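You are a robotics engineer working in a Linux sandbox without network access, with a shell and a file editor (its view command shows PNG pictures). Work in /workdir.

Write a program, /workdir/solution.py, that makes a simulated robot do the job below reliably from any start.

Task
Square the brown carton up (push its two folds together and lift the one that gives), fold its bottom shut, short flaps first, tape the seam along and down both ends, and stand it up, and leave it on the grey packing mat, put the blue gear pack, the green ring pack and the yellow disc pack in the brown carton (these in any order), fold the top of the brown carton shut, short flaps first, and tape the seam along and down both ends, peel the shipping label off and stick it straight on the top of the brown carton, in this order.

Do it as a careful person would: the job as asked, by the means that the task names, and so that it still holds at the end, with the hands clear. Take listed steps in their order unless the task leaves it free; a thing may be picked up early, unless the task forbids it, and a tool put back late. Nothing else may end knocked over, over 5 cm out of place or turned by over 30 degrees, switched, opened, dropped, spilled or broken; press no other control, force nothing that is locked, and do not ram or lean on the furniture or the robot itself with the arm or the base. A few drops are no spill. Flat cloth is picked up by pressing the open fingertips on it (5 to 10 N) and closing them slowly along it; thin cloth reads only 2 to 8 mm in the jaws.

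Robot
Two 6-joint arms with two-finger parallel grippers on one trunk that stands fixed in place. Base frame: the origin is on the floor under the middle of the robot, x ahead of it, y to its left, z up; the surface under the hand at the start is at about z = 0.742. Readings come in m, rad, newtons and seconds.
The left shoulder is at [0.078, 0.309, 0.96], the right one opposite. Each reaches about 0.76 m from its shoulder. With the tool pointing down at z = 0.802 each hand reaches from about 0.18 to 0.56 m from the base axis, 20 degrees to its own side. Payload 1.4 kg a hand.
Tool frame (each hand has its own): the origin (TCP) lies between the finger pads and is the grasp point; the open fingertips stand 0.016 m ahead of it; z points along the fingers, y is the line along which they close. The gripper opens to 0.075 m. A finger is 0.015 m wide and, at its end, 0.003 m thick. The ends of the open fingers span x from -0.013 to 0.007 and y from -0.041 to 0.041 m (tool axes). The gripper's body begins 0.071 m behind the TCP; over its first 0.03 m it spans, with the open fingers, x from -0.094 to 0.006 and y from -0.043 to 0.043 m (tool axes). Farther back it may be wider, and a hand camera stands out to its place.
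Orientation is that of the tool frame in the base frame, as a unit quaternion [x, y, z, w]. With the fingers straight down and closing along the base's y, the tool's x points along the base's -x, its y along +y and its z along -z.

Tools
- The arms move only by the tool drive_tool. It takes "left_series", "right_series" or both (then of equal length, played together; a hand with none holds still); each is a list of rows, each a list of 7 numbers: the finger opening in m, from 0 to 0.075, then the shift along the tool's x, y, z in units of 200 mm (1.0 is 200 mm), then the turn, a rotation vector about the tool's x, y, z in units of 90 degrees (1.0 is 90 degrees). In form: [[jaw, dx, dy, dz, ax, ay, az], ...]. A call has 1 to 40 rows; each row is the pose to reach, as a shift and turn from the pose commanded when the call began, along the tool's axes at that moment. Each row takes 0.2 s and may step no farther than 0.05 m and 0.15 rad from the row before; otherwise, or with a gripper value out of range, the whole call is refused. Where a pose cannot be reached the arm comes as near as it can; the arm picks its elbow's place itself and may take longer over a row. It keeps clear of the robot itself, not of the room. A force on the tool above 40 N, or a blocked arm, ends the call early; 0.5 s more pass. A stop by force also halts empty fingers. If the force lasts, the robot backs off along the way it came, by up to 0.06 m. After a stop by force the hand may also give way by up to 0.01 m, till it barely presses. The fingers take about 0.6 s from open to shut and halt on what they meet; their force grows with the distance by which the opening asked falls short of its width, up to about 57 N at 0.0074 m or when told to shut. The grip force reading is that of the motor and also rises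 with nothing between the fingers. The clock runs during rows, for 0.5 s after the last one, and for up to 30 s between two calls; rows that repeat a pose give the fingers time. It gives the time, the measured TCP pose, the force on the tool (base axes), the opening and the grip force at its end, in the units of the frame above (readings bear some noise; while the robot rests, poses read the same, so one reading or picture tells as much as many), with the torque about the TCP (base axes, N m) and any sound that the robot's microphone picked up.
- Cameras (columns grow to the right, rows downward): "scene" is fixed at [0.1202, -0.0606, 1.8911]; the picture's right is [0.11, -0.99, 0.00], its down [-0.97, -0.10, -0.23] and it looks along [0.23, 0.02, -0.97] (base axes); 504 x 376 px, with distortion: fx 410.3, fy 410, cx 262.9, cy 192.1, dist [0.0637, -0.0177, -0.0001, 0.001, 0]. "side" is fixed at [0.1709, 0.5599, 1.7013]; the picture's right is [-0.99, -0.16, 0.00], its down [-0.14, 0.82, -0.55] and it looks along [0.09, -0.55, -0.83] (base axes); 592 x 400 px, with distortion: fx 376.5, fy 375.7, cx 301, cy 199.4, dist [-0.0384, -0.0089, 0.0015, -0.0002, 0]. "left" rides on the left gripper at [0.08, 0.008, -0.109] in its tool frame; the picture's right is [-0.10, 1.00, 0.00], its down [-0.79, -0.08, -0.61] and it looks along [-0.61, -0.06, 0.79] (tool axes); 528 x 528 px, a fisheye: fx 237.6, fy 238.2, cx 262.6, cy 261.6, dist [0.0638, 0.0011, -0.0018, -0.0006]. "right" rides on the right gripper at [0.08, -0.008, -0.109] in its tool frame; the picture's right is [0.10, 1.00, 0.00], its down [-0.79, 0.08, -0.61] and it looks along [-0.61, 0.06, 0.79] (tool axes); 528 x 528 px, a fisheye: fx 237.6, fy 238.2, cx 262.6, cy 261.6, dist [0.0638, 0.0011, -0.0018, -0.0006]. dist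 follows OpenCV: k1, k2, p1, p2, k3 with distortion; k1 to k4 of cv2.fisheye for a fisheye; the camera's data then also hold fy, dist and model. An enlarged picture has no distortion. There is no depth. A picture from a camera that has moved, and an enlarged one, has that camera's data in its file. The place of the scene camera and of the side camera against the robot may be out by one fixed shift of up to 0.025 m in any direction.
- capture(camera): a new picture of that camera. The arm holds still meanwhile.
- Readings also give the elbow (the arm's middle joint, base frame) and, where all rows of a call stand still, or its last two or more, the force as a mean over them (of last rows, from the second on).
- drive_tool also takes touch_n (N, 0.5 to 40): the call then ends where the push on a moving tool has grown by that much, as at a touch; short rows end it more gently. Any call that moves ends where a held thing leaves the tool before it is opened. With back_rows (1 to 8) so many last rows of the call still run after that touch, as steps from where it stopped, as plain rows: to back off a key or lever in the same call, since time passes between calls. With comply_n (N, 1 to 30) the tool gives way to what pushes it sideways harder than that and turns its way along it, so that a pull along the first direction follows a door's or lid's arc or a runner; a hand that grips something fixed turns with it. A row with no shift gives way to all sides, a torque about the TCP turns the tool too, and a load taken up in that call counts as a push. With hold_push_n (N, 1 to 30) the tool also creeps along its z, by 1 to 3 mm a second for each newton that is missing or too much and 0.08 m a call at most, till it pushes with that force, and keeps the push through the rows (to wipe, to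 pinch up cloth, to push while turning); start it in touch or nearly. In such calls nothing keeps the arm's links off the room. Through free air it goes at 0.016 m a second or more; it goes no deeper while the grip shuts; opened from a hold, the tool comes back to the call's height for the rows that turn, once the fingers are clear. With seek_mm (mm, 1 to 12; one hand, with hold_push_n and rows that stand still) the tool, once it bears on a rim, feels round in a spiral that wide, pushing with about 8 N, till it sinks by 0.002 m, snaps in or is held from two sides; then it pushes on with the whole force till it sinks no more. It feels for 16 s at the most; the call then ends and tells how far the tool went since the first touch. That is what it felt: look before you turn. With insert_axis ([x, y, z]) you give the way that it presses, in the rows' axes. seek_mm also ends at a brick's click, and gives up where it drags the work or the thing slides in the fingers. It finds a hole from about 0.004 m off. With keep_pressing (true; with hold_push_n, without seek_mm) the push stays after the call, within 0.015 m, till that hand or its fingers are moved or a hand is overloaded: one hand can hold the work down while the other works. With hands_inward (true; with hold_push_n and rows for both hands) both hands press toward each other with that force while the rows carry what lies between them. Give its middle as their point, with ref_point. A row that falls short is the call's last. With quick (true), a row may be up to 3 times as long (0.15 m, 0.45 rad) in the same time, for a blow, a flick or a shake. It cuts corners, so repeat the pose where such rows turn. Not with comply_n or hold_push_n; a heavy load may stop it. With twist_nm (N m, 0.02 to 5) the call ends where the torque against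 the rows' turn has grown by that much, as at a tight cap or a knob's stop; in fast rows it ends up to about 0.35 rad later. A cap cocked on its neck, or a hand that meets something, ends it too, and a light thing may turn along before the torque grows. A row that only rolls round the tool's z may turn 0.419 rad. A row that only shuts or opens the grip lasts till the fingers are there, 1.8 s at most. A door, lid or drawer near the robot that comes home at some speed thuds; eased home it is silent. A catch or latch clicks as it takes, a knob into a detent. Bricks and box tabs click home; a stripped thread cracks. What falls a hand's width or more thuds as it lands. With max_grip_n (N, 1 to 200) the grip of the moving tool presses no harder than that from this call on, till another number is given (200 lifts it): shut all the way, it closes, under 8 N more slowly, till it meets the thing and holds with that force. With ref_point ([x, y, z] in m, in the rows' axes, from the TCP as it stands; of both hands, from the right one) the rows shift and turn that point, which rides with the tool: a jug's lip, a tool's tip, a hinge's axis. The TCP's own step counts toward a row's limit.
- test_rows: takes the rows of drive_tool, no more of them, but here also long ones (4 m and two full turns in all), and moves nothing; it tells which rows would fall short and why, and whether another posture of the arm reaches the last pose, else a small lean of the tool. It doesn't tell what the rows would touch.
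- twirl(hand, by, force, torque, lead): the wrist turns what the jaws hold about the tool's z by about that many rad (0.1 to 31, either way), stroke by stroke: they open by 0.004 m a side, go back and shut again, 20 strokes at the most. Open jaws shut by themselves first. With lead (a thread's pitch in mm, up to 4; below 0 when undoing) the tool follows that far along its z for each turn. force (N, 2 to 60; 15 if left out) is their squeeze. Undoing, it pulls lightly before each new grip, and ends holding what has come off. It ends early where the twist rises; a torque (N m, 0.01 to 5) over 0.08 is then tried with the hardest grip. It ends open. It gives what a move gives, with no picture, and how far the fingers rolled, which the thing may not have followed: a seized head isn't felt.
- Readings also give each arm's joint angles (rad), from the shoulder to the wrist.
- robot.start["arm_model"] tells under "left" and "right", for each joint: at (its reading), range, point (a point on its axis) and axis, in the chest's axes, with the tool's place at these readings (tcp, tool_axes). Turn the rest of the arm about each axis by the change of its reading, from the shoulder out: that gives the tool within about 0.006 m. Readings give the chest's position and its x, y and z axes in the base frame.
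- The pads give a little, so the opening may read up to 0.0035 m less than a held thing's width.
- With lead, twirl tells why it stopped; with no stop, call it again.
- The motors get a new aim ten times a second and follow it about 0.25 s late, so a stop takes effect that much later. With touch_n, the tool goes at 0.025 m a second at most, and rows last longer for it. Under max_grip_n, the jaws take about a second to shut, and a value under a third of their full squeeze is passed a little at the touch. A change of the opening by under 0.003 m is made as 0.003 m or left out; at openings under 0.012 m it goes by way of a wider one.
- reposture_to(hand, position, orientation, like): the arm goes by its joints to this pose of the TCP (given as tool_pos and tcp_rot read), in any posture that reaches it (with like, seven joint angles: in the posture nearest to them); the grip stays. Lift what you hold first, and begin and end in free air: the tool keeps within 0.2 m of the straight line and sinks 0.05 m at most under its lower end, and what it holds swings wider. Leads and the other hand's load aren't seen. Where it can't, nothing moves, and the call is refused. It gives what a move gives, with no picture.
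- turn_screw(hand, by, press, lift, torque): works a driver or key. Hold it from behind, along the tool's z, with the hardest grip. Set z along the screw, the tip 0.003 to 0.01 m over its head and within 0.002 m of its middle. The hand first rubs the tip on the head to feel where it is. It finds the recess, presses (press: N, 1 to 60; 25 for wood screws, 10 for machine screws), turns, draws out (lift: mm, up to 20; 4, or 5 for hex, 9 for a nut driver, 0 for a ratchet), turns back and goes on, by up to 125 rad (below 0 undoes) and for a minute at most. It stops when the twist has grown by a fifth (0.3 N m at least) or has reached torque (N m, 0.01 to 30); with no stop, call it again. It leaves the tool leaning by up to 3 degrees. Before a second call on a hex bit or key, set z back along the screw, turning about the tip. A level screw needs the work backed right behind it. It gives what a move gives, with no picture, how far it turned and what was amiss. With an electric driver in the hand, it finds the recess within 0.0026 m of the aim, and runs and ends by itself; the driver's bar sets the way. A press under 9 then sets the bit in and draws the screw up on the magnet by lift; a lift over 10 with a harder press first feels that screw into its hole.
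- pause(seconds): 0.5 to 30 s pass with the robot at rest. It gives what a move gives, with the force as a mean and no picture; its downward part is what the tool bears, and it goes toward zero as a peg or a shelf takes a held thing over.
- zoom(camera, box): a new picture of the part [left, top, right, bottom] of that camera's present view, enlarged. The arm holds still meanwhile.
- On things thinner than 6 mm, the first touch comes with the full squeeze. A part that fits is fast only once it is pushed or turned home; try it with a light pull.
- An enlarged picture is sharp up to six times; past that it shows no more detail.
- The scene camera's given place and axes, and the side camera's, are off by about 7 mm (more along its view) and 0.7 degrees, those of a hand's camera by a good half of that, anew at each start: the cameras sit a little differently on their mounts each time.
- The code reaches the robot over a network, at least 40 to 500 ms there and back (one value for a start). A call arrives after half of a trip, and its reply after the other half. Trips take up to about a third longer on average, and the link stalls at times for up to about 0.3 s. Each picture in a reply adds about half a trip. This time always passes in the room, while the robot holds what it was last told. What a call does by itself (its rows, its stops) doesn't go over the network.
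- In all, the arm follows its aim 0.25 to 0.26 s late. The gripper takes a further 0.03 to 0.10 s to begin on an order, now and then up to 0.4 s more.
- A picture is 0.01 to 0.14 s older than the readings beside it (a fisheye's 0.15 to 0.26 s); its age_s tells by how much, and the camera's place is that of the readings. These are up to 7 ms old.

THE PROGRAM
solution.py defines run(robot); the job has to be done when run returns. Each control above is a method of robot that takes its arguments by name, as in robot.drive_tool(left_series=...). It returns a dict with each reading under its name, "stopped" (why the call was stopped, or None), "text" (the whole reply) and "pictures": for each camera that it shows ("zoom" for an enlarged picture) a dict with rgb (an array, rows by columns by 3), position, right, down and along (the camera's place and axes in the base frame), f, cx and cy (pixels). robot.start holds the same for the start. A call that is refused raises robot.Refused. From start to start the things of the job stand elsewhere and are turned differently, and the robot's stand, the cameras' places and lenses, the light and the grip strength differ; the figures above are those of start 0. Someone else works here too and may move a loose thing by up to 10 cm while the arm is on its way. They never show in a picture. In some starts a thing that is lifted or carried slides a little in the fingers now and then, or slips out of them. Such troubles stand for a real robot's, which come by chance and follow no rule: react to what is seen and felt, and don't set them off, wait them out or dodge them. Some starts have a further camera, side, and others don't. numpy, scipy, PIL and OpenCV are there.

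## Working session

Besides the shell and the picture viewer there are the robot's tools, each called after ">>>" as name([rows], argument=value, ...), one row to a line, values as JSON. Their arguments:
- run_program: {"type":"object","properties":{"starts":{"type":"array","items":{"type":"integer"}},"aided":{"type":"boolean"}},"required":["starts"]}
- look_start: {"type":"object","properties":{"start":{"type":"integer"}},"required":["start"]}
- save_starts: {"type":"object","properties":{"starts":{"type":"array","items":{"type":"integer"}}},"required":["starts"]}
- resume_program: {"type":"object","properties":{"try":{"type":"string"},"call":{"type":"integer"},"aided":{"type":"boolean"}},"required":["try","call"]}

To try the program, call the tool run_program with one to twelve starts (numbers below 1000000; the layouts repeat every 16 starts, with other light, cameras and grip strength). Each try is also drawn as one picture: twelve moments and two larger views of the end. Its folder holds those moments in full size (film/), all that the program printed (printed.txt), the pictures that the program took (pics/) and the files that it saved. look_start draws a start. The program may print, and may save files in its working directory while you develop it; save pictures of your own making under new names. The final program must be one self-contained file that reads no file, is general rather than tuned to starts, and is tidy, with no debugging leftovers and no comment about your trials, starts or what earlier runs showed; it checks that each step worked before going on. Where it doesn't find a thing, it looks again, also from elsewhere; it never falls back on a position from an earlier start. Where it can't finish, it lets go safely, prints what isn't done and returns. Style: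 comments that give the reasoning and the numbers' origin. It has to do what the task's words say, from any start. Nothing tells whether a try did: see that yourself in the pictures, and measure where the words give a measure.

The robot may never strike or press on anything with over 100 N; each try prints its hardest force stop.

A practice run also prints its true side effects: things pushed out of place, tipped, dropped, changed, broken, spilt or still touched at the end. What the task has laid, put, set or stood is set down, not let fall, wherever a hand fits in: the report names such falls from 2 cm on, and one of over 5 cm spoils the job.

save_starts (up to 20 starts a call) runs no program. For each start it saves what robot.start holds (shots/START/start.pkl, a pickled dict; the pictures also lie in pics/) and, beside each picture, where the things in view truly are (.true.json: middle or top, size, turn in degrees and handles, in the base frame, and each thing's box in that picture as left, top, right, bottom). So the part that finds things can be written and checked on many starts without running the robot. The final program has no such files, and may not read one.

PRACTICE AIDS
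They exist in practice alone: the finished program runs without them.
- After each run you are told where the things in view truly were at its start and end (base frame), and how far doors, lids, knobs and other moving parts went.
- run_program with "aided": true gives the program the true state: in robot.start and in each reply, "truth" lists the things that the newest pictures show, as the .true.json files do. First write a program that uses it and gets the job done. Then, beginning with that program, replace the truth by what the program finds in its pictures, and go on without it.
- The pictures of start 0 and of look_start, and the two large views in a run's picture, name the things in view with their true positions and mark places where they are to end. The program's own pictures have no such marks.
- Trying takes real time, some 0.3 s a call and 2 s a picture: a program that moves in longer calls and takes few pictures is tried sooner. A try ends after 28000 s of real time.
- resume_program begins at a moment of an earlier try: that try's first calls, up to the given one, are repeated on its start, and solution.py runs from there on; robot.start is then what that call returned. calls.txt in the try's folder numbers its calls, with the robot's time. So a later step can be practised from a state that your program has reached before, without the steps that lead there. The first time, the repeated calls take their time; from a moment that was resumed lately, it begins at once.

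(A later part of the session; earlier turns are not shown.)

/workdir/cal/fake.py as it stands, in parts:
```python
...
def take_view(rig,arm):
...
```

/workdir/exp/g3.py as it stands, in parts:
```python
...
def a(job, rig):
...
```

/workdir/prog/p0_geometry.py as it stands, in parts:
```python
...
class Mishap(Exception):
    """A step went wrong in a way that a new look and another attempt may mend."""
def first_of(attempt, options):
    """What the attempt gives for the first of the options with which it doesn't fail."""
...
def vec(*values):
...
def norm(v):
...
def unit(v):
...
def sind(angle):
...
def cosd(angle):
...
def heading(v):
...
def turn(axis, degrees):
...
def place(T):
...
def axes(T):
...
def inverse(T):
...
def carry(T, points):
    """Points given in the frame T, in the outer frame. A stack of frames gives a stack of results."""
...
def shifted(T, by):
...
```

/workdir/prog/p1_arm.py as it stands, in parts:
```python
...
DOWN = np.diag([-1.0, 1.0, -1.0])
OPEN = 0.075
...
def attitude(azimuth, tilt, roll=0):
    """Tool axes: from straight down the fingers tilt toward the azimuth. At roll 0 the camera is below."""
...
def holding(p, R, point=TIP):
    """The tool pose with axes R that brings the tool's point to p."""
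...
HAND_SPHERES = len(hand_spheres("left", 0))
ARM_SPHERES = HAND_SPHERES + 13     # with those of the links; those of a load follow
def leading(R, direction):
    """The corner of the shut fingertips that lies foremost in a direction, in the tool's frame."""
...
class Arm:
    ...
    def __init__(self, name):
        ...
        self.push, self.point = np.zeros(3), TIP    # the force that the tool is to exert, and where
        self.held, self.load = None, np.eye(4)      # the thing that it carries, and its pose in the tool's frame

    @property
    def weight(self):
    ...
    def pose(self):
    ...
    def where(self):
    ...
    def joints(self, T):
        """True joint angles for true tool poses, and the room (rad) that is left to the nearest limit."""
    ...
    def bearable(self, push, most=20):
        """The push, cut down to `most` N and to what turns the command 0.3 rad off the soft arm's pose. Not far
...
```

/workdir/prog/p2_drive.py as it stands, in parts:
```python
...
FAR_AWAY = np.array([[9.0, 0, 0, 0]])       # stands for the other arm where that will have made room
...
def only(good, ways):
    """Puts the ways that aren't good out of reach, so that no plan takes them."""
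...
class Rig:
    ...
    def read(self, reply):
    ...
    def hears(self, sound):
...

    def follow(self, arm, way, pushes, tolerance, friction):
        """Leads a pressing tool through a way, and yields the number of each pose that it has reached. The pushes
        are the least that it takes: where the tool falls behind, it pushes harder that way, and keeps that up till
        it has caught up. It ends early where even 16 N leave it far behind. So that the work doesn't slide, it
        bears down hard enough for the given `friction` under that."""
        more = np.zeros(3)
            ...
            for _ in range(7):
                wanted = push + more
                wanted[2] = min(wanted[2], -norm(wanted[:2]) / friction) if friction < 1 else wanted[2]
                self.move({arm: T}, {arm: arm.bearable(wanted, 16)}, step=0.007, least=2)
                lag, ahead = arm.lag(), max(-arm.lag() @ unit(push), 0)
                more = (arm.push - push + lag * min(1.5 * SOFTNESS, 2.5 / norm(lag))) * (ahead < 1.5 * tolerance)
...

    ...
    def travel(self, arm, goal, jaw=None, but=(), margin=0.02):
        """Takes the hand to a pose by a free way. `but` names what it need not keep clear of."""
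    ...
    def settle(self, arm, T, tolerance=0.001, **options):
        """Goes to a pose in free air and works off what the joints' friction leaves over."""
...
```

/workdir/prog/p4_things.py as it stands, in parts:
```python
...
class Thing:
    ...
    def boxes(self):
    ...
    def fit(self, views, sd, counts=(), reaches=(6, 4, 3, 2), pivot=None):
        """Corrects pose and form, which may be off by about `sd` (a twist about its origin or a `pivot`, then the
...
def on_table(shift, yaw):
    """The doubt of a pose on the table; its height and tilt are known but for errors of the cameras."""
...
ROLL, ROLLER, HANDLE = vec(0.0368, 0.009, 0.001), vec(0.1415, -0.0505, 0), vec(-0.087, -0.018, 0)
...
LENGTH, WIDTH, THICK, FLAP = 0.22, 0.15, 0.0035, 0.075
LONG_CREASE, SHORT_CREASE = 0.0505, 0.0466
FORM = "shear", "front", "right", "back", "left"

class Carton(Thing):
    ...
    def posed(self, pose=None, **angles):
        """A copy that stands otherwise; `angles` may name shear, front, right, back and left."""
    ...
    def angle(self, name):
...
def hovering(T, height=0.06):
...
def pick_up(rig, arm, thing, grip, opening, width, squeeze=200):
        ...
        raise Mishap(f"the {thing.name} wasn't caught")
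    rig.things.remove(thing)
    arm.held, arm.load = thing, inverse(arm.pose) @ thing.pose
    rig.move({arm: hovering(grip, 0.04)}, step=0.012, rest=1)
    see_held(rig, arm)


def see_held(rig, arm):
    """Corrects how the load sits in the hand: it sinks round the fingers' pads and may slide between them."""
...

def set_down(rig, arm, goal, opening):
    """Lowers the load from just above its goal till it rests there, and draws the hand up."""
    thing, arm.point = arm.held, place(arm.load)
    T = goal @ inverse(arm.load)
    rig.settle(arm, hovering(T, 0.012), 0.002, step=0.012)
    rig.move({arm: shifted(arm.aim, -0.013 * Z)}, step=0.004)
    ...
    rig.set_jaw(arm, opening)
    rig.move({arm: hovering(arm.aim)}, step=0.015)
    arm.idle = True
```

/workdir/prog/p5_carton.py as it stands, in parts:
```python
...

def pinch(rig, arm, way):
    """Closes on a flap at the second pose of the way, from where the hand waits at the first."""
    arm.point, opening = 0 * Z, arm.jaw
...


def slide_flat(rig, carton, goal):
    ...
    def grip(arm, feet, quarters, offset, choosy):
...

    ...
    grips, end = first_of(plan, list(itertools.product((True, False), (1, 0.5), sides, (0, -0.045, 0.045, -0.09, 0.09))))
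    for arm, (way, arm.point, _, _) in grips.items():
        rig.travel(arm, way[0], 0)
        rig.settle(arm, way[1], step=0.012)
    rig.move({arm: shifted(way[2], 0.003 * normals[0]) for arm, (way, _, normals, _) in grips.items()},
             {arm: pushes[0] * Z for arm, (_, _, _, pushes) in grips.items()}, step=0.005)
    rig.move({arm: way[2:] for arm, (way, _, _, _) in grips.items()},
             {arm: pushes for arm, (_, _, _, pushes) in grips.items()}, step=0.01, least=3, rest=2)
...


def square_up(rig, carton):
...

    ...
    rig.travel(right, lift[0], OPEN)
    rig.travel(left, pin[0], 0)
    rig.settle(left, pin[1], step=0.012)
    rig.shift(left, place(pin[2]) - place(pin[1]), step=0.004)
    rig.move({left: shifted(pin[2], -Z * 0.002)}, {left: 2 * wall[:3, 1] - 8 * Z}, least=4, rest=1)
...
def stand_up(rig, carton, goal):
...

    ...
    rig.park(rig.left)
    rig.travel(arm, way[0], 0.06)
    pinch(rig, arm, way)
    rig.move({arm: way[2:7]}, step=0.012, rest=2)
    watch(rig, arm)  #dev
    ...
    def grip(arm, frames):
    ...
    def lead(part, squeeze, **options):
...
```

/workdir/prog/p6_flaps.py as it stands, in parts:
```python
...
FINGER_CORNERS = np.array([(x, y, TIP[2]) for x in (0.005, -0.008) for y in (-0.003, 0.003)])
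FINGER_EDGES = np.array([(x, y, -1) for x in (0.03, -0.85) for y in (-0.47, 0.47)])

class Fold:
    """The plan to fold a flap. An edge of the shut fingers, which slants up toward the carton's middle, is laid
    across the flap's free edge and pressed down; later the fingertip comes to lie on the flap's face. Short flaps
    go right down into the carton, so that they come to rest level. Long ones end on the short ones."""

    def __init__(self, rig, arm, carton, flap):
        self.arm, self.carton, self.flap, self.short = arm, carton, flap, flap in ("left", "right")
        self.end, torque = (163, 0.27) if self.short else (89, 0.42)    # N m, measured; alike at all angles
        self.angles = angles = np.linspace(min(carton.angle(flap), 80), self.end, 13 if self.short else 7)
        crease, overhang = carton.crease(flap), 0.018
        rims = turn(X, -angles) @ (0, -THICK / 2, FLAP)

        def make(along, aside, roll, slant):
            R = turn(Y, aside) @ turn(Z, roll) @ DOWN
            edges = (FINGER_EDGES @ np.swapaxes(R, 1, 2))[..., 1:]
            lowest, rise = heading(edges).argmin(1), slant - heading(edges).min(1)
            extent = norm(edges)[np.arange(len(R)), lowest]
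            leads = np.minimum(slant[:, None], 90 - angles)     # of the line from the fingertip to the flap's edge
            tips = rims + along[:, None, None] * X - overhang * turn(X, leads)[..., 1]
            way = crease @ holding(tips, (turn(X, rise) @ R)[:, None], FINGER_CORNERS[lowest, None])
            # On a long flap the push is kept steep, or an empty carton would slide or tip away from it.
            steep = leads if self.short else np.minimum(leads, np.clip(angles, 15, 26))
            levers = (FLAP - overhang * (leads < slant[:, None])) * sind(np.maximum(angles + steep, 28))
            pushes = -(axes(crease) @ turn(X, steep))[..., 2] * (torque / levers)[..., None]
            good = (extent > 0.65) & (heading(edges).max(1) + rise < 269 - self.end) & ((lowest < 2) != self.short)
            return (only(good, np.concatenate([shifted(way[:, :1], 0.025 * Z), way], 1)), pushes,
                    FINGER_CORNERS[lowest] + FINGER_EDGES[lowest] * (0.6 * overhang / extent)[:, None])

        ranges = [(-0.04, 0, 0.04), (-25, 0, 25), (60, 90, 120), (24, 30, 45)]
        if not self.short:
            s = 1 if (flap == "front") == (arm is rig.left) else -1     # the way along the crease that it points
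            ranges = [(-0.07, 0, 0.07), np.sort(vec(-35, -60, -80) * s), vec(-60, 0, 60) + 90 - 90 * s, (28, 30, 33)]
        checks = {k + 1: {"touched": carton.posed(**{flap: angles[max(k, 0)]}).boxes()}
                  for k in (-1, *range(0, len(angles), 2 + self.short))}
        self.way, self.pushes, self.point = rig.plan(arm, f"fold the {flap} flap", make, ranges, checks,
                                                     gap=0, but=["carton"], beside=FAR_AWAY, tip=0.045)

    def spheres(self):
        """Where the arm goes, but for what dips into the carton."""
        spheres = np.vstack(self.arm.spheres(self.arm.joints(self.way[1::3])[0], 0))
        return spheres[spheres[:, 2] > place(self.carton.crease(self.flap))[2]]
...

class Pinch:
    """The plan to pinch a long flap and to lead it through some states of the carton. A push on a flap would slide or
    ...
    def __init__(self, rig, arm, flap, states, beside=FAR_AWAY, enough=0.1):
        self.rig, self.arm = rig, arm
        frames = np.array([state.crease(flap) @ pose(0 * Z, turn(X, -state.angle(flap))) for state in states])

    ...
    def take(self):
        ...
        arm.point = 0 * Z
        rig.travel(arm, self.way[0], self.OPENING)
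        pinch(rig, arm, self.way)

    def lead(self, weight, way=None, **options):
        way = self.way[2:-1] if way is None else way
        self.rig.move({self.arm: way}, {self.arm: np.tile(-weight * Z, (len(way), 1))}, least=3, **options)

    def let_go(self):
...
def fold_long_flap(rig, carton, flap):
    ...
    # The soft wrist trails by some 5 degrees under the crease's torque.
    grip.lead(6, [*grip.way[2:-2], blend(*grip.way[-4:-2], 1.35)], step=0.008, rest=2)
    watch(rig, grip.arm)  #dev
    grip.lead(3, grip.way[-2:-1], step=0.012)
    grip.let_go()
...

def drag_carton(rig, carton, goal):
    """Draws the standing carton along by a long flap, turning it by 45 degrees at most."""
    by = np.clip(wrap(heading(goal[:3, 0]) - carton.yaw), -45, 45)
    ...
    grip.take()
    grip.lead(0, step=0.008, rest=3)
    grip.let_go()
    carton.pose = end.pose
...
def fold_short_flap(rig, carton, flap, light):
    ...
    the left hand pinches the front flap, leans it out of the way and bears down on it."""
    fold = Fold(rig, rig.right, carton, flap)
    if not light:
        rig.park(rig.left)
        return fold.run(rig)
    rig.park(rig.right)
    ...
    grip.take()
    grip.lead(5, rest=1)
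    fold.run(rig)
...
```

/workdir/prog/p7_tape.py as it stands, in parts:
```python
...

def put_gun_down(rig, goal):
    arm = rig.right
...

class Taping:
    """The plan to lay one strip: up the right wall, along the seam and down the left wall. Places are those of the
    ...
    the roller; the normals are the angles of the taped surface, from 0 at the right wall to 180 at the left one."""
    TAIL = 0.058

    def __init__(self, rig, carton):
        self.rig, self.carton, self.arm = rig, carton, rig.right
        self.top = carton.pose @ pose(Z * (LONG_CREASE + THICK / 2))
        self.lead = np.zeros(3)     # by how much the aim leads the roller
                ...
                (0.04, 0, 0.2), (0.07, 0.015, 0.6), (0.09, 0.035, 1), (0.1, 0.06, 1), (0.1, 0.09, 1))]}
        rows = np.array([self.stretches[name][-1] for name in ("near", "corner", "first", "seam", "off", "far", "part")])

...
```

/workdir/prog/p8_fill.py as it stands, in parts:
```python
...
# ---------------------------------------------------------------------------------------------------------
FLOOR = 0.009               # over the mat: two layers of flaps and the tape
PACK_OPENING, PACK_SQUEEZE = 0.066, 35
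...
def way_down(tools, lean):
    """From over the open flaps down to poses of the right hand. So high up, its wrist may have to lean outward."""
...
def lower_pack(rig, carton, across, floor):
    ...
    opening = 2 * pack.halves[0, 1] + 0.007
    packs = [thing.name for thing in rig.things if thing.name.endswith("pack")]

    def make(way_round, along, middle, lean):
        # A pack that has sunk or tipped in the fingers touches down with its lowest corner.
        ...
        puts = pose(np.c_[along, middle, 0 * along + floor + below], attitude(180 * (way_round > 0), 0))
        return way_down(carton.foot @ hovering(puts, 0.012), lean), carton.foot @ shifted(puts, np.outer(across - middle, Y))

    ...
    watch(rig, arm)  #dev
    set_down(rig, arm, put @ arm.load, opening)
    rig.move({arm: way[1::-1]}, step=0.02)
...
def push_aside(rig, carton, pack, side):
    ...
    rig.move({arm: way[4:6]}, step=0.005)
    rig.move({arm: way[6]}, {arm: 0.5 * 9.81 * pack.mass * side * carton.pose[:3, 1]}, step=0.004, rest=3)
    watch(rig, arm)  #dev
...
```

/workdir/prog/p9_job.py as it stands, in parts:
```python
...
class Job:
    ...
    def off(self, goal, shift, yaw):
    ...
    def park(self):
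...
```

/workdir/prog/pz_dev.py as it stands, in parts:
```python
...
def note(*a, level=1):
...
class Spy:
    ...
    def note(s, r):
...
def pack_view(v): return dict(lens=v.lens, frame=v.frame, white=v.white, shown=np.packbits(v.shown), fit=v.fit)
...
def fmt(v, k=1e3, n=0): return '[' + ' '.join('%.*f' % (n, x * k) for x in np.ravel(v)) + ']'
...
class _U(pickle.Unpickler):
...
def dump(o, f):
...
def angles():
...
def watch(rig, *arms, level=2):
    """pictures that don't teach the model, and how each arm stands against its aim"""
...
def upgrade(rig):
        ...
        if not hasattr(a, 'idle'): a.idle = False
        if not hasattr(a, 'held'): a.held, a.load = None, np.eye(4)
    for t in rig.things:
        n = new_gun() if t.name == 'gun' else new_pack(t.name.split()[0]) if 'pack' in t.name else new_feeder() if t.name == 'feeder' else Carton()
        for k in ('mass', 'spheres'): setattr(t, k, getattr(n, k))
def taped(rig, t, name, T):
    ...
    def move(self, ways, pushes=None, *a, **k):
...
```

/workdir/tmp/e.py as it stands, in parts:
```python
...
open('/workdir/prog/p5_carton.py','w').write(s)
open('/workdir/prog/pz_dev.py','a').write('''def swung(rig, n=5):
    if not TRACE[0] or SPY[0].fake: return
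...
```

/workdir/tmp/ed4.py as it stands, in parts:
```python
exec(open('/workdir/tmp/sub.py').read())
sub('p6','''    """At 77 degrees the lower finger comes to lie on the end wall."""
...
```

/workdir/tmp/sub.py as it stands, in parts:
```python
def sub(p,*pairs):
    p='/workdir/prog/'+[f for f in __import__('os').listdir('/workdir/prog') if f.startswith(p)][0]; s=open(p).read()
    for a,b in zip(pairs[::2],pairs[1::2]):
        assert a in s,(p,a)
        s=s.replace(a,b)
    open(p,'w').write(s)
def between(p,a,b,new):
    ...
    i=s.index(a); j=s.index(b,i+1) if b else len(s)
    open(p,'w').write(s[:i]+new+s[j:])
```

```bash
cd /workdir && cp -r prog prog_bak_101 && cat > tmp/e1.py <<'EOF'
exec(open('/workdir/tmp/sub.py').read())
# ---- arm: remember where a load came from
sub('p1', '''        self.held, self.load = None, np.eye(4)      # the thing that it carries, and its pose in the tool's frame
''', '''        self.held, self.load = None, np.eye(4)      # the thing that it carries, and its pose in the tool's frame
        self.source = None                          # where that thing lay, and the opening with which it was taken
''')
sub('p4', '''    rig.things.remove(thing)
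    arm.held, arm.load = thing, inverse(arm.pose) @ thing.pose
''', '''    rig.things.remove(thing)
    arm.held, arm.load, arm.source = thing, inverse(arm.pose) @ thing.pose, (thing.pose, opening)
''', '''def set_down(rig, arm, goal, opening):
    """Lowers the load from just above its goal till it rests there, and draws the hand up."""
    thing, arm.point = arm.held, place(arm.load)
    T = goal @ inverse(arm.load)
''', '''def set_down(rig, arm, goal, opening, above=0):
    """Lowers the load from just over its goal till it rests there (or is so much above), and draws the hand up."""
    thing, arm.point = arm.held, place(arm.load)
    T = hovering(goal, above) @ inverse(arm.load)
''', '''    rig.move({arm: hovering(arm.aim)}, step=0.015)
    arm.idle = True
''', '''    rig.move({arm: hovering(arm.aim)}, step=0.015)
    arm.idle = True


def put_back(rig, arm):
    rig.travel(arm, hovering(arm.source[0]) @ inverse(arm.load))
    see_held(rig, arm)
    set_down(rig, arm, *arm.source)
''')
# ---- carton check
sub('p5', '''def pinch(rig, arm, way):
''', '''def check_carton(rig, arm, carton):
    """A last look from where the hand waits, since someone may have moved the carton meanwhile. From so near, little
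    of it may show, so it counts as moved only if it fits clearly better elsewhere."""
    views, here, there, loose = [take_view(rig, arm)], copy.copy(carton), copy.copy(carton), np.full(9, 2)
    here.fit(views, np.r_[on_table(0.002, 1), loose], reaches=(8, 5, 3))
    merit = here.merit(views)
    checked(rig, carton, here, views, merit)  #dev
    if merit < 0.45:
        there.fit(views, np.r_[on_table(0.05, 10), loose], (1000, 400, 400, 400), (12, 8, 5, 3))
        note('      elsewhere %.2f' % there.merit(views), fmt(place(there.pose) - place(carton.pose)))  #dev
        if there.merit(views) > merit + 0.25 and norm(place(there.pose) - place(carton.pose)) > 0.015:
            raise Mishap("the carton is no longer where it was")


def pinch(rig, arm, way):
''', '''    for arm, (way, arm.point, _, _) in grips.items():
        rig.travel(arm, way[0], 0)
        rig.settle(arm, way[1], step=0.012)
''', '''    for arm, (way, arm.point, _, _) in grips.items():
        rig.travel(arm, way[0], 0)
        check_carton(rig, arm, carton)
        rig.settle(arm, way[1], step=0.012)
''', '''    rig.travel(left, pin[0], 0)
''', '''    rig.travel(left, pin[0], 0)
    check_carton(rig, right, carton)
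''', '''    rig.travel(arm, way[0], 0.06)
''', '''    rig.travel(arm, way[0], 0.06)
    check_carton(rig, arm, carton)
''', '''        rig.travel(arm, way[0], 0)
        rig.settle(arm, shifted(way[1], -0.008 * inward[0]), 0.002, step=0.012)
''', '''        rig.travel(arm, way[0], 0)
        check_carton(rig, arm, carton)
        rig.settle(arm, shifted(way[1], -0.008 * inward[0]), 0.002, step=0.012)
''')
# ---- flaps
between('p6', 'class Fold:', 'class Pinch:', '''class Fold:
    """The plan to fold a short flap. An edge of the shut right fingers, which slants up toward the carton's middle, is
    laid across the flap's free edge and pressed down; later the fingertip comes to lie on the flap's face. The flap
    goes right down into the carton, so that it comes to rest level."""
    END, TORQUE = 163, 0.27     # degrees; N m, measured, and alike at all angles

    def __init__(self, rig, carton, flap):
        self.rig, self.arm, self.carton, self.flap = rig, rig.right, carton, flap
        self.angles = angles = np.linspace(min(carton.angle(flap), 80), self.END, 13)
        crease, overhang = carton.crease(flap), 0.018
        rims = turn(X, -angles) @ (0, -THICK / 2, FLAP)

        def make(along, aside, roll, slant):
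            R = turn(Y, aside) @ turn(Z, roll) @ DOWN
            edges = (FINGER_EDGES @ np.swapaxes(R, 1, 2))[..., 1:]
            lowest, rise = heading(edges).argmin(1), slant - heading(edges).min(1)
            extent = norm(edges)[np.arange(len(R)), lowest]
            leads = np.minimum(slant[:, None], 90 - angles)     # of the line from the fingertip to the flap's edge
            tips = rims + along[:, None, None] * X - overhang * turn(X, leads)[..., 1]
            way = crease @ holding(tips, (turn(X, rise) @ R)[:, None], FINGER_CORNERS[lowest, None])
            levers = (FLAP - overhang * (leads < slant[:, None])) * sind(np.maximum(angles + leads, 28))
            pushes = -(axes(crease) @ turn(X, leads))[..., 2] * (self.TORQUE / levers)[..., None]
            good = (extent > 0.65) & (heading(edges).max(1) + rise < 269 - self.END) & (lowest >= 2)
            return (only(good, np.concatenate([shifted(way[:, :1], 0.025 * Z), way], 1)), pushes,
                    FINGER_CORNERS[lowest] + FINGER_EDGES[lowest] * (0.6 * overhang / extent)[:, None])

        checks = {k + 1: {"touched": carton.posed(**{flap: angles[max(k, 0)]}).boxes()} for k in (-1, 0, 3, 6, 9, 12)}
        self.way, self.pushes, self.point = rig.plan(
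            self.arm, f"fold the {flap} flap", make, [(-0.04, 0, 0.04), (-25, 0, 25), (60, 90, 120), (24, 30, 45)], checks,
            gap=0, but=["carton"], beside=FAR_AWAY, tip=0.045)

    def spheres(self):
        """Where the arm goes, but for what dips into the carton."""
        spheres = np.vstack(self.arm.spheres(self.arm.joints(self.way[1::3])[0], 0))
        return spheres[spheres[:, 2] > place(self.carton.crease(self.flap))[2]]

    def run(self):
        rig, arm, reached = self.rig, self.arm, self.angles[0]
        arm.point = self.point
        rig.travel(arm, self.way[0], 0)
        check_carton(rig, arm, self.carton)
        rig.settle(arm, shifted(self.way[1], 0.004 * Z), 0.002, step=0.01)
        for k in rig.follow(arm, self.way[1:], self.pushes, 0.006):
            reached = self.angles[k]
        watch(rig, *rig.arms)  #dev
        rest = 0.54 * reached
        back = list(self.way[1:][(self.angles > rest - 20) & (self.angles <= reached)][::-1])
        rig.move({arm: back + [shifted(back[-1], 0.025 * Z)]}, {arm: np.zeros((len(back) + 1, 3))}, step=0.012)
        self.carton.form = self.carton.posed(**{self.flap: rest}).form
        if reached < self.angles[-2]:
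            raise Mishap(f"the {self.flap} flap is caught")


''')
sub('p2', '''    def follow(self, arm, way, pushes, tolerance, friction):''', '''    def follow(self, arm, way, pushes, tolerance):''',
'''It ends early where even 16 N leave it far behind. So that the work doesn't slide, it
        bears down hard enough for the given `friction` under that."""''', '''It ends early where even 16 N leave it far behind."""''',
'''                wanted = push + more
                wanted[2] = min(wanted[2], -norm(wanted[:2]) / friction) if friction < 1 else wanted[2]
                self.move({arm: T}, {arm: arm.bearable(wanted, 16)}, step=0.007, least=2)
''', '''                self.move({arm: T}, {arm: arm.bearable(push + more, 16)}, step=0.007, least=2)
''')
sub('p6', 'Fold(rig, rig.right, carton, flap)', 'Fold(rig, carton, flap)', 'fold.run(rig)', 'fold.run()',
'''        self.rig, self.arm = rig, arm
        frames''', '''        self.rig, self.arm, self.carton = rig, arm, states[0]
        frames''',
'''        rig.travel(arm, self.way[0], self.OPENING)
''', '''        rig.travel(arm, self.way[0], self.OPENING)
        check_carton(rig, arm, self.carton)
''', '''    def lead(self, weight, way=None, **options):
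        way = self.way[2:-1] if way is None else way
        self.rig.move({self.arm: way}, {self.arm: np.tile(-weight * Z, (len(way), 1))}, least=3, **options)
''', '''    def lead(self, push, way=None, **options):
        way = self.way[2:-1] if way is None else way
        self.rig.move({self.arm: way}, {self.arm: np.tile(push, (len(way), 1))}, least=3, **options)
''', 'grip.lead(6, ', 'grip.lead(-6 * Z, ', 'grip.lead(3, ', 'grip.lead(-3 * Z, ', 'grip.lead(5, ', 'grip.lead(-5 * Z, ',
'''def drag_carton(rig, carton, goal):
    """Draws the standing carton along by a long flap, turning it by 45 degrees at most."""''',
'''def drag_carton(rig, carton, goal, mass):
    """Draws the standing carton, with so much mass in it, along by a long flap, turning it by 45 degrees at most."""''',
'''    grip.lead(0, step=0.008, rest=3)
''', '''    grip.lead(FRICTION * 9.81 * mass * unit(place(end.pose) - place(carton.pose)), step=0.008, rest=3)
''', '''    rig.travel(arm, way[0], 0)
    rig.settle(arm, way[1], step=0.008)
    return way[0]
''', '''    rig.travel(arm, way[0], 0)
    check_carton(rig, arm, carton)
    rig.settle(arm, way[1], step=0.008)
    return way[0]
''')
sub('p4', '''FORM = "shear"''', '''FRICTION = 0.5      # of card on the mat, or under a pack
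FORM = "shear"''')
sub('p8', '0.5 * 9.81 * pack.mass * side', 'FRICTION * 9.81 * pack.mass * side',
'FLOOR = 0.009               # over the mat: two layers of flaps and the tape', 'FLOOR = 0.007               # over the mat: two layers of flaps',
'''    packs = [thing.name for thing in rig.things if thing.name.endswith("pack")]
''', '''    packs = [thing.name for thing in rig.things if thing.name.endswith("pack")]
    above = 0.005 * (floor == FLOOR)        # any deeper, the wrist would land on the edge of the front flap
''', 'way_down(carton.foot @ hovering(puts, 0.012), lean)', 'way_down(carton.foot @ hovering(puts, 0.014), lean)',
'set_down(rig, arm, put @ arm.load, opening)', 'set_down(rig, arm, put @ arm.load, opening, above)')
# ---- taping
between('p7', 'def put_gun_down', 'class Taping', '')
sub('p7', 'TAIL = 0.058', 'TAIL = 0.056', '''    def __init__(self, rig, carton):
        self.rig, self.carton, self.arm = rig, carton, rig.right
''', '''    def __init__(self, rig, carton, light):
        self.rig, self.carton, self.arm, self.light = rig, carton, rig.right, light
''')
between('p7', '        rows = np.array([self.stretches[name][-1]', None, '''        # The flatter the gun stands at the last wall, the better; steeper, it leaves the left arm more room.
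        options = list(itertools.product((0.3, 0.05), (-4, 2, 6, 10, 14), [True])) + [(0.05, -4, False)] * (not light)
        self.keys, self.pitches, self.hold, self.far_hold = first_of(self.plan, options)

    def tools(self, rows, pitches):
        rows = np.array(rows, float)
        R = turn(Y, pitches @ rows[:, 2:5].T) @ turn(X, 90)
        return self.top @ holding(np.c_[rows[:, 0], 0 * rows[:, 0], rows[:, 1]], R, ROLLER) @ inverse(self.arm.load)

    def plan(self, option):
        """The gun's way, and the left hand's two holds beside it."""
        (enough, far, held), rig, shut = option, self.rig, self.carton.posed(front=90, back=90).boxes()
        rows = [self.stretches[name][-1] for name in ("near", "corner", "first", "seam", "off", "far", "part")]
        raised = FLAP * cosd(min(self.carton.angle("front"), self.carton.angle("back")))

        def make_draw(*pitches):
            return self.tools(rows, np.transpose(pitches)), np.transpose(pitches)

        def make_hold(along, azimuth, tilt):
            # The open fingers press a long flap each, near the left end.
            R = attitude(azimuth, tilt)
            way = self.top @ holding(np.outer(along, X), R, leading(R, -Z) * (1, 0, 1))
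            return np.stack([hovering(way, raised + 0.02), way], 1), leading(R, -Z) * (1, 0, 1)

        def make_far_hold(along, across, azimuth, tilt, roll):
            # The hand reaches over the right one and presses on the top, so that the carton stands the roller.
            R = attitude(azimuth, tilt, roll)
            way = self.top @ holding(np.c_[along, across, 0 * along], R, leading(R, -Z))
            return np.stack([hovering(way, 0.03), way], 1), leading(R, -Z)

        keys, pitches = rig.plan(self.arm, "draw the tape", make_draw, [(88, 100, 108), (50, 62, 75), far + vec(-4, 0, 3)],
                                 dict.fromkeys(range(7), {}), enough, but=["carton"], beside=FAR_AWAY, touched=shut)
        beside = self.arm.spheres(self.arm.joints(keys)[0])
        # The robot keeps the links apart by their commands, and that of the pressing left arm lies lower.
        beside[4:, HAND_SPHERES:ARM_SPHERES, 2] += 0.02 if self.light else 0.012
        far_hold = held and rig.plan(
            rig.left, "hold the carton", make_far_hold, [(-0.1, -0.04), (-0.066, 0.066), (-40, 50), (30, 75), (-70, 70)],
            {0: {}, 1: {}}, enough, gap=0, but=["carton"], beside=np.vstack(beside[4:6]), touched=shut[:4])
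        hold = rig.plan(rig.left, "hold the flaps", make_hold, [(-0.09, -0.06, -0.04), (-20, 0, 35), (20, 35, 56)],
                        {0: {"gap": OPEN}, 1: {"gap": 0.022, "beside": np.vstack(beside[:3])}}, enough,
                        but=["carton"], beside=beside[0], touched=shut)
        return keys, pitches, hold, far_hold

    def reach(self, row, tolerance=None, harder=0):
        """Draws the roller to a row, if need be again till it is within the tolerance. The arm is so soft that its
        push on the surface can be set outright, while along that the lag has to be worked off."""
        rig, arm, T = self.rig, self.arm, self.tools([row], self.pitches)[0]
        rig.heard, arm.point = [], carry(arm.load, ROLLER)
        normal = axes(self.top) @ turn(Y, -row[5]) @ X
        along = np.eye(3) - np.outer(normal, normal) * (row[6] > 0)
        for _ in range(4 if tolerance else 1):
            rig.move({arm: shifted(T, along @ self.lead)}, {arm: -(row[6] + harder) * normal}, step=0.008, least=2, rest=1)
            miss = along @ (carry(T, arm.point) - arm.where())
            self.lead = np.clip(along @ self.lead + 0.6 * miss, -0.03, 0.03)
            taped(rig, self, '%.1f' % (row[6] + harder), T)  #dev
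            if norm(miss) < (tolerance or 0):
                break
        if norm(miss) > 0.045 and not rig.hears("snap"):
            raise Mishap("the gun is caught")

    def roll(self, name, tolerance=0.012):
        """Goes through a stretch. Tape that takes is heard coming off the roll; where it isn't, the roller goes
        over that piece again, harder. Tells whether it took all along."""
        rows, taken = self.stretches[name], True
        for k, row in enumerate(rows):
            for harder in (0, 1.2, 2.4):
                if harder:
                    self.reach(rows[k - 1], 0.008, harder)
                self.reach(row, tolerance * (row is rows[-1]), harder)
                if k == 0 or row[6] < 4 or self.rig.hears("rip"):
                    break
                note('   no rip', name, k)  #dev
            else:
                taken = False
        return taken

    def begin(self):
        rig, carton, (left, right), (hold, point) = self.rig, self.carton, self.rig.arms, self.hold
        left.point = point
        rig.travel(right, self.keys[0])
        rig.travel(left, hold[0], OPEN)
        check_carton(rig, left, carton)
        rig.move({left: hovering(hold[1], 0.01)}, {left: left.bearable(-10 * Z)}, step=0.008)
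        left.jaw = 0.022
        rig.move({left: hold[1]}, {left: left.bearable(-15 * Z)}, least=4, rest=2)
        carton.form = carton.posed(front=90, back=90).form
        watch(rig, left)  #dev
        see_held(rig, right)
        self.roll("near", 0.004)
        if not self.roll("wall"):
            raise Mishap("the tape doesn't take")
        self.roll("corner", 0.004)
        self.roll("first")
        rig.move({left: [hold[1], hovering(hold[1], 0.015), hovering(hold[1], 0.02) @ pose(-0.03 * Z)]},
                 {left: np.zeros((3, 3))}, least=2)
        rig.park(left)

    def finish(self):
        rig, left = self.rig, self.rig.left
        self.roll("seam", 0.007)
        self.roll("off", 0.005)
        see_held(rig, self.arm)
        if self.far_hold:
            hold, left.point = self.far_hold
            rig.travel(left, hold[0], 0)
            rig.move({left: hold[1]}, step=0.01)
            rig.move({left: hold[1]}, {left: left.bearable(-(11 if self.light else 5) * Z)}, least=3, rest=1)
        self.roll("far", 0.008)

    def part(self):
        rig, left = self.rig, self.rig.left
        self.roll("lift")
        if self.far_hold:
            rig.move({left: self.far_hold[0][::-1]}, {left: np.zeros((2, 3))}, least=2)
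            rig.park(left)
        for row in self.stretches["part"]:
            self.reach(row)
            if rig.hears("snap"):
                break
''')
open('/workdir/prog/pz_dev.py','a').write('''def checked(rig, carton, here, views, merit):
    if SPY[0].fake: return
    dump(dict(views=[pack_view(v) for v in views], thing=carton, before=(carton.pose, carton.form), truth=SPY[0].truth, mat=rig.mat), 'check_%d.pkl' % SPY[0].n)
    note('    check', SPY[0].n, '%.2f %.2f' % (here.share, merit), fmt(place(here.pose) - place(carton.pose)))
''')
sub('pz', "        if not hasattr(a, 'held'): a.held, a.load = None, np.eye(4)\n", "        if not hasattr(a, 'held'): a.held, a.load = None, np.eye(4)\n        if not hasattr(a, 'source'): a.source = None\n")
EOF
python3 tmp/e1.py && cat cal/fake.py && cat mk2.sh
```

```text
"""kinematic stand-in for the robot, to test reach and free ways on all layouts"""
exec(open('/workdir/cal/replay.py').read())
import json
def load_truth(s):
    T={}
    for f in glob.glob('/workdir/shots/%d/pics/*.true.json'%s):
        d=json.load(open(f))
        for t in (d if isinstance(d,list) else d.get('things',d)): T[t['name']]=t
    return T
class Kin:
    class Refused(Exception): pass
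    def __init__(s,truth):
        s.T={h:pose((.27,-MIRROR[h]*.47,1.03),attitude(-MIRROR[h]*30,15)) for h in MIRROR}; s.gap={h:.075 for h in MIRROR}; s.start=s.reply(); s.start['truth']=list(truth.values()); s.held=.003
    def reply(s):
        r=dict(text='',stopped=None,time=0)
        for h in MIRROR: r.update({h+'_tool_pos':place(s.T[h]),h+'_tcp_rot':Rotation.from_matrix(axes(s.T[h])).as_quat(),h+'_finger_gap':s.gap[h],h+'_ft_force':[0,0,0]})
        return r
    def drive_tool(s,**kw):
        for h in MIRROR:
            if h+'_series' in kw: r=np.array(kw[h+'_series'][-1]); s.T[h]=s.T[h]@pose(r[1:4]*.2,from_rotvec(r[4:]*math.pi/2)); s.gap[h]=max(r[0],s.held)
        return s.reply()
    def reposture_to(s,**kw): return s.reply()
def fake_rig(l):
    T=load_truth(l); spy=Spy(Kin(T)); spy.fake=1; rig=Rig(spy); rig.mat=flat_pose(*MATS[l],0,MAT_Z)
    rig.boxes['leaflet']=rig.mat@pose((0.39,-0.09,0.07),turn(Y,36)),vec(.11,.3,.2)
    for a in rig.arms: a.command_for=lambda q,push,before,a=a: chain(a.name,q)[0]; a.link_angles=lambda a=a:a.q; a.error=a.error*0
    rig.lose_step(rig.arms)
    c=Carton(); t=T['brown carton inside']; p=carry(tpose(t,np.eye(4),'top'),vec(.075,.045,0)); c.lay(p[0],p[1],t['yaw'],False)
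    gun=new_gun(); gun.pose=flat_pose(MATS[l][0]-.016,MATS[l][1]-.341,10,.769); fe=new_feeder(); fe.pose=tpose(T['shipping label'],np.eye(4))@pose(-LABEL_PLACE)
    ps=[new_pack(k) for k in PACK_SIZES]
    for p,n in zip(ps,('blue gear pack','green ring pack','yellow disc pack')): p.pose=tpose(T[n],np.eye(4))
    rig.things=[c,gun,fe]+ps
    return rig
def take_view(rig,arm):
    class V: frame=arm.aim@pose(camera_place(arm.name)); mount=np.eye(4)
    return V
def _fit(self,*a,**k): self.share=1; return 1
Thing.fit=_fit
Carton.scan=lambda *a:None

_pick_up=pick_up
def pick_up(rig,arm,thing,grip,opening,width,*a,**k):
    rig.robot.r.held=width; _pick_up(rig,arm,thing,grip,opening,width,*a,**k); rig.robot.r.held=.003
Carton.merit=lambda s,v:1
#!/bin/bash
# mk2.sh [exp file]: builds solution.py from prog/ (with the dev part and the experiment if one is given)
cd /workdir
if [ -z "$1" ]; then cat prog/p[0-9]_*.py | grep -v '#dev$' > solution.py; else cat prog/p[0-9]_*.py prog/pz_dev.py "$@" > solution.py; fi
python3 -m py_compile solution.py; date
```

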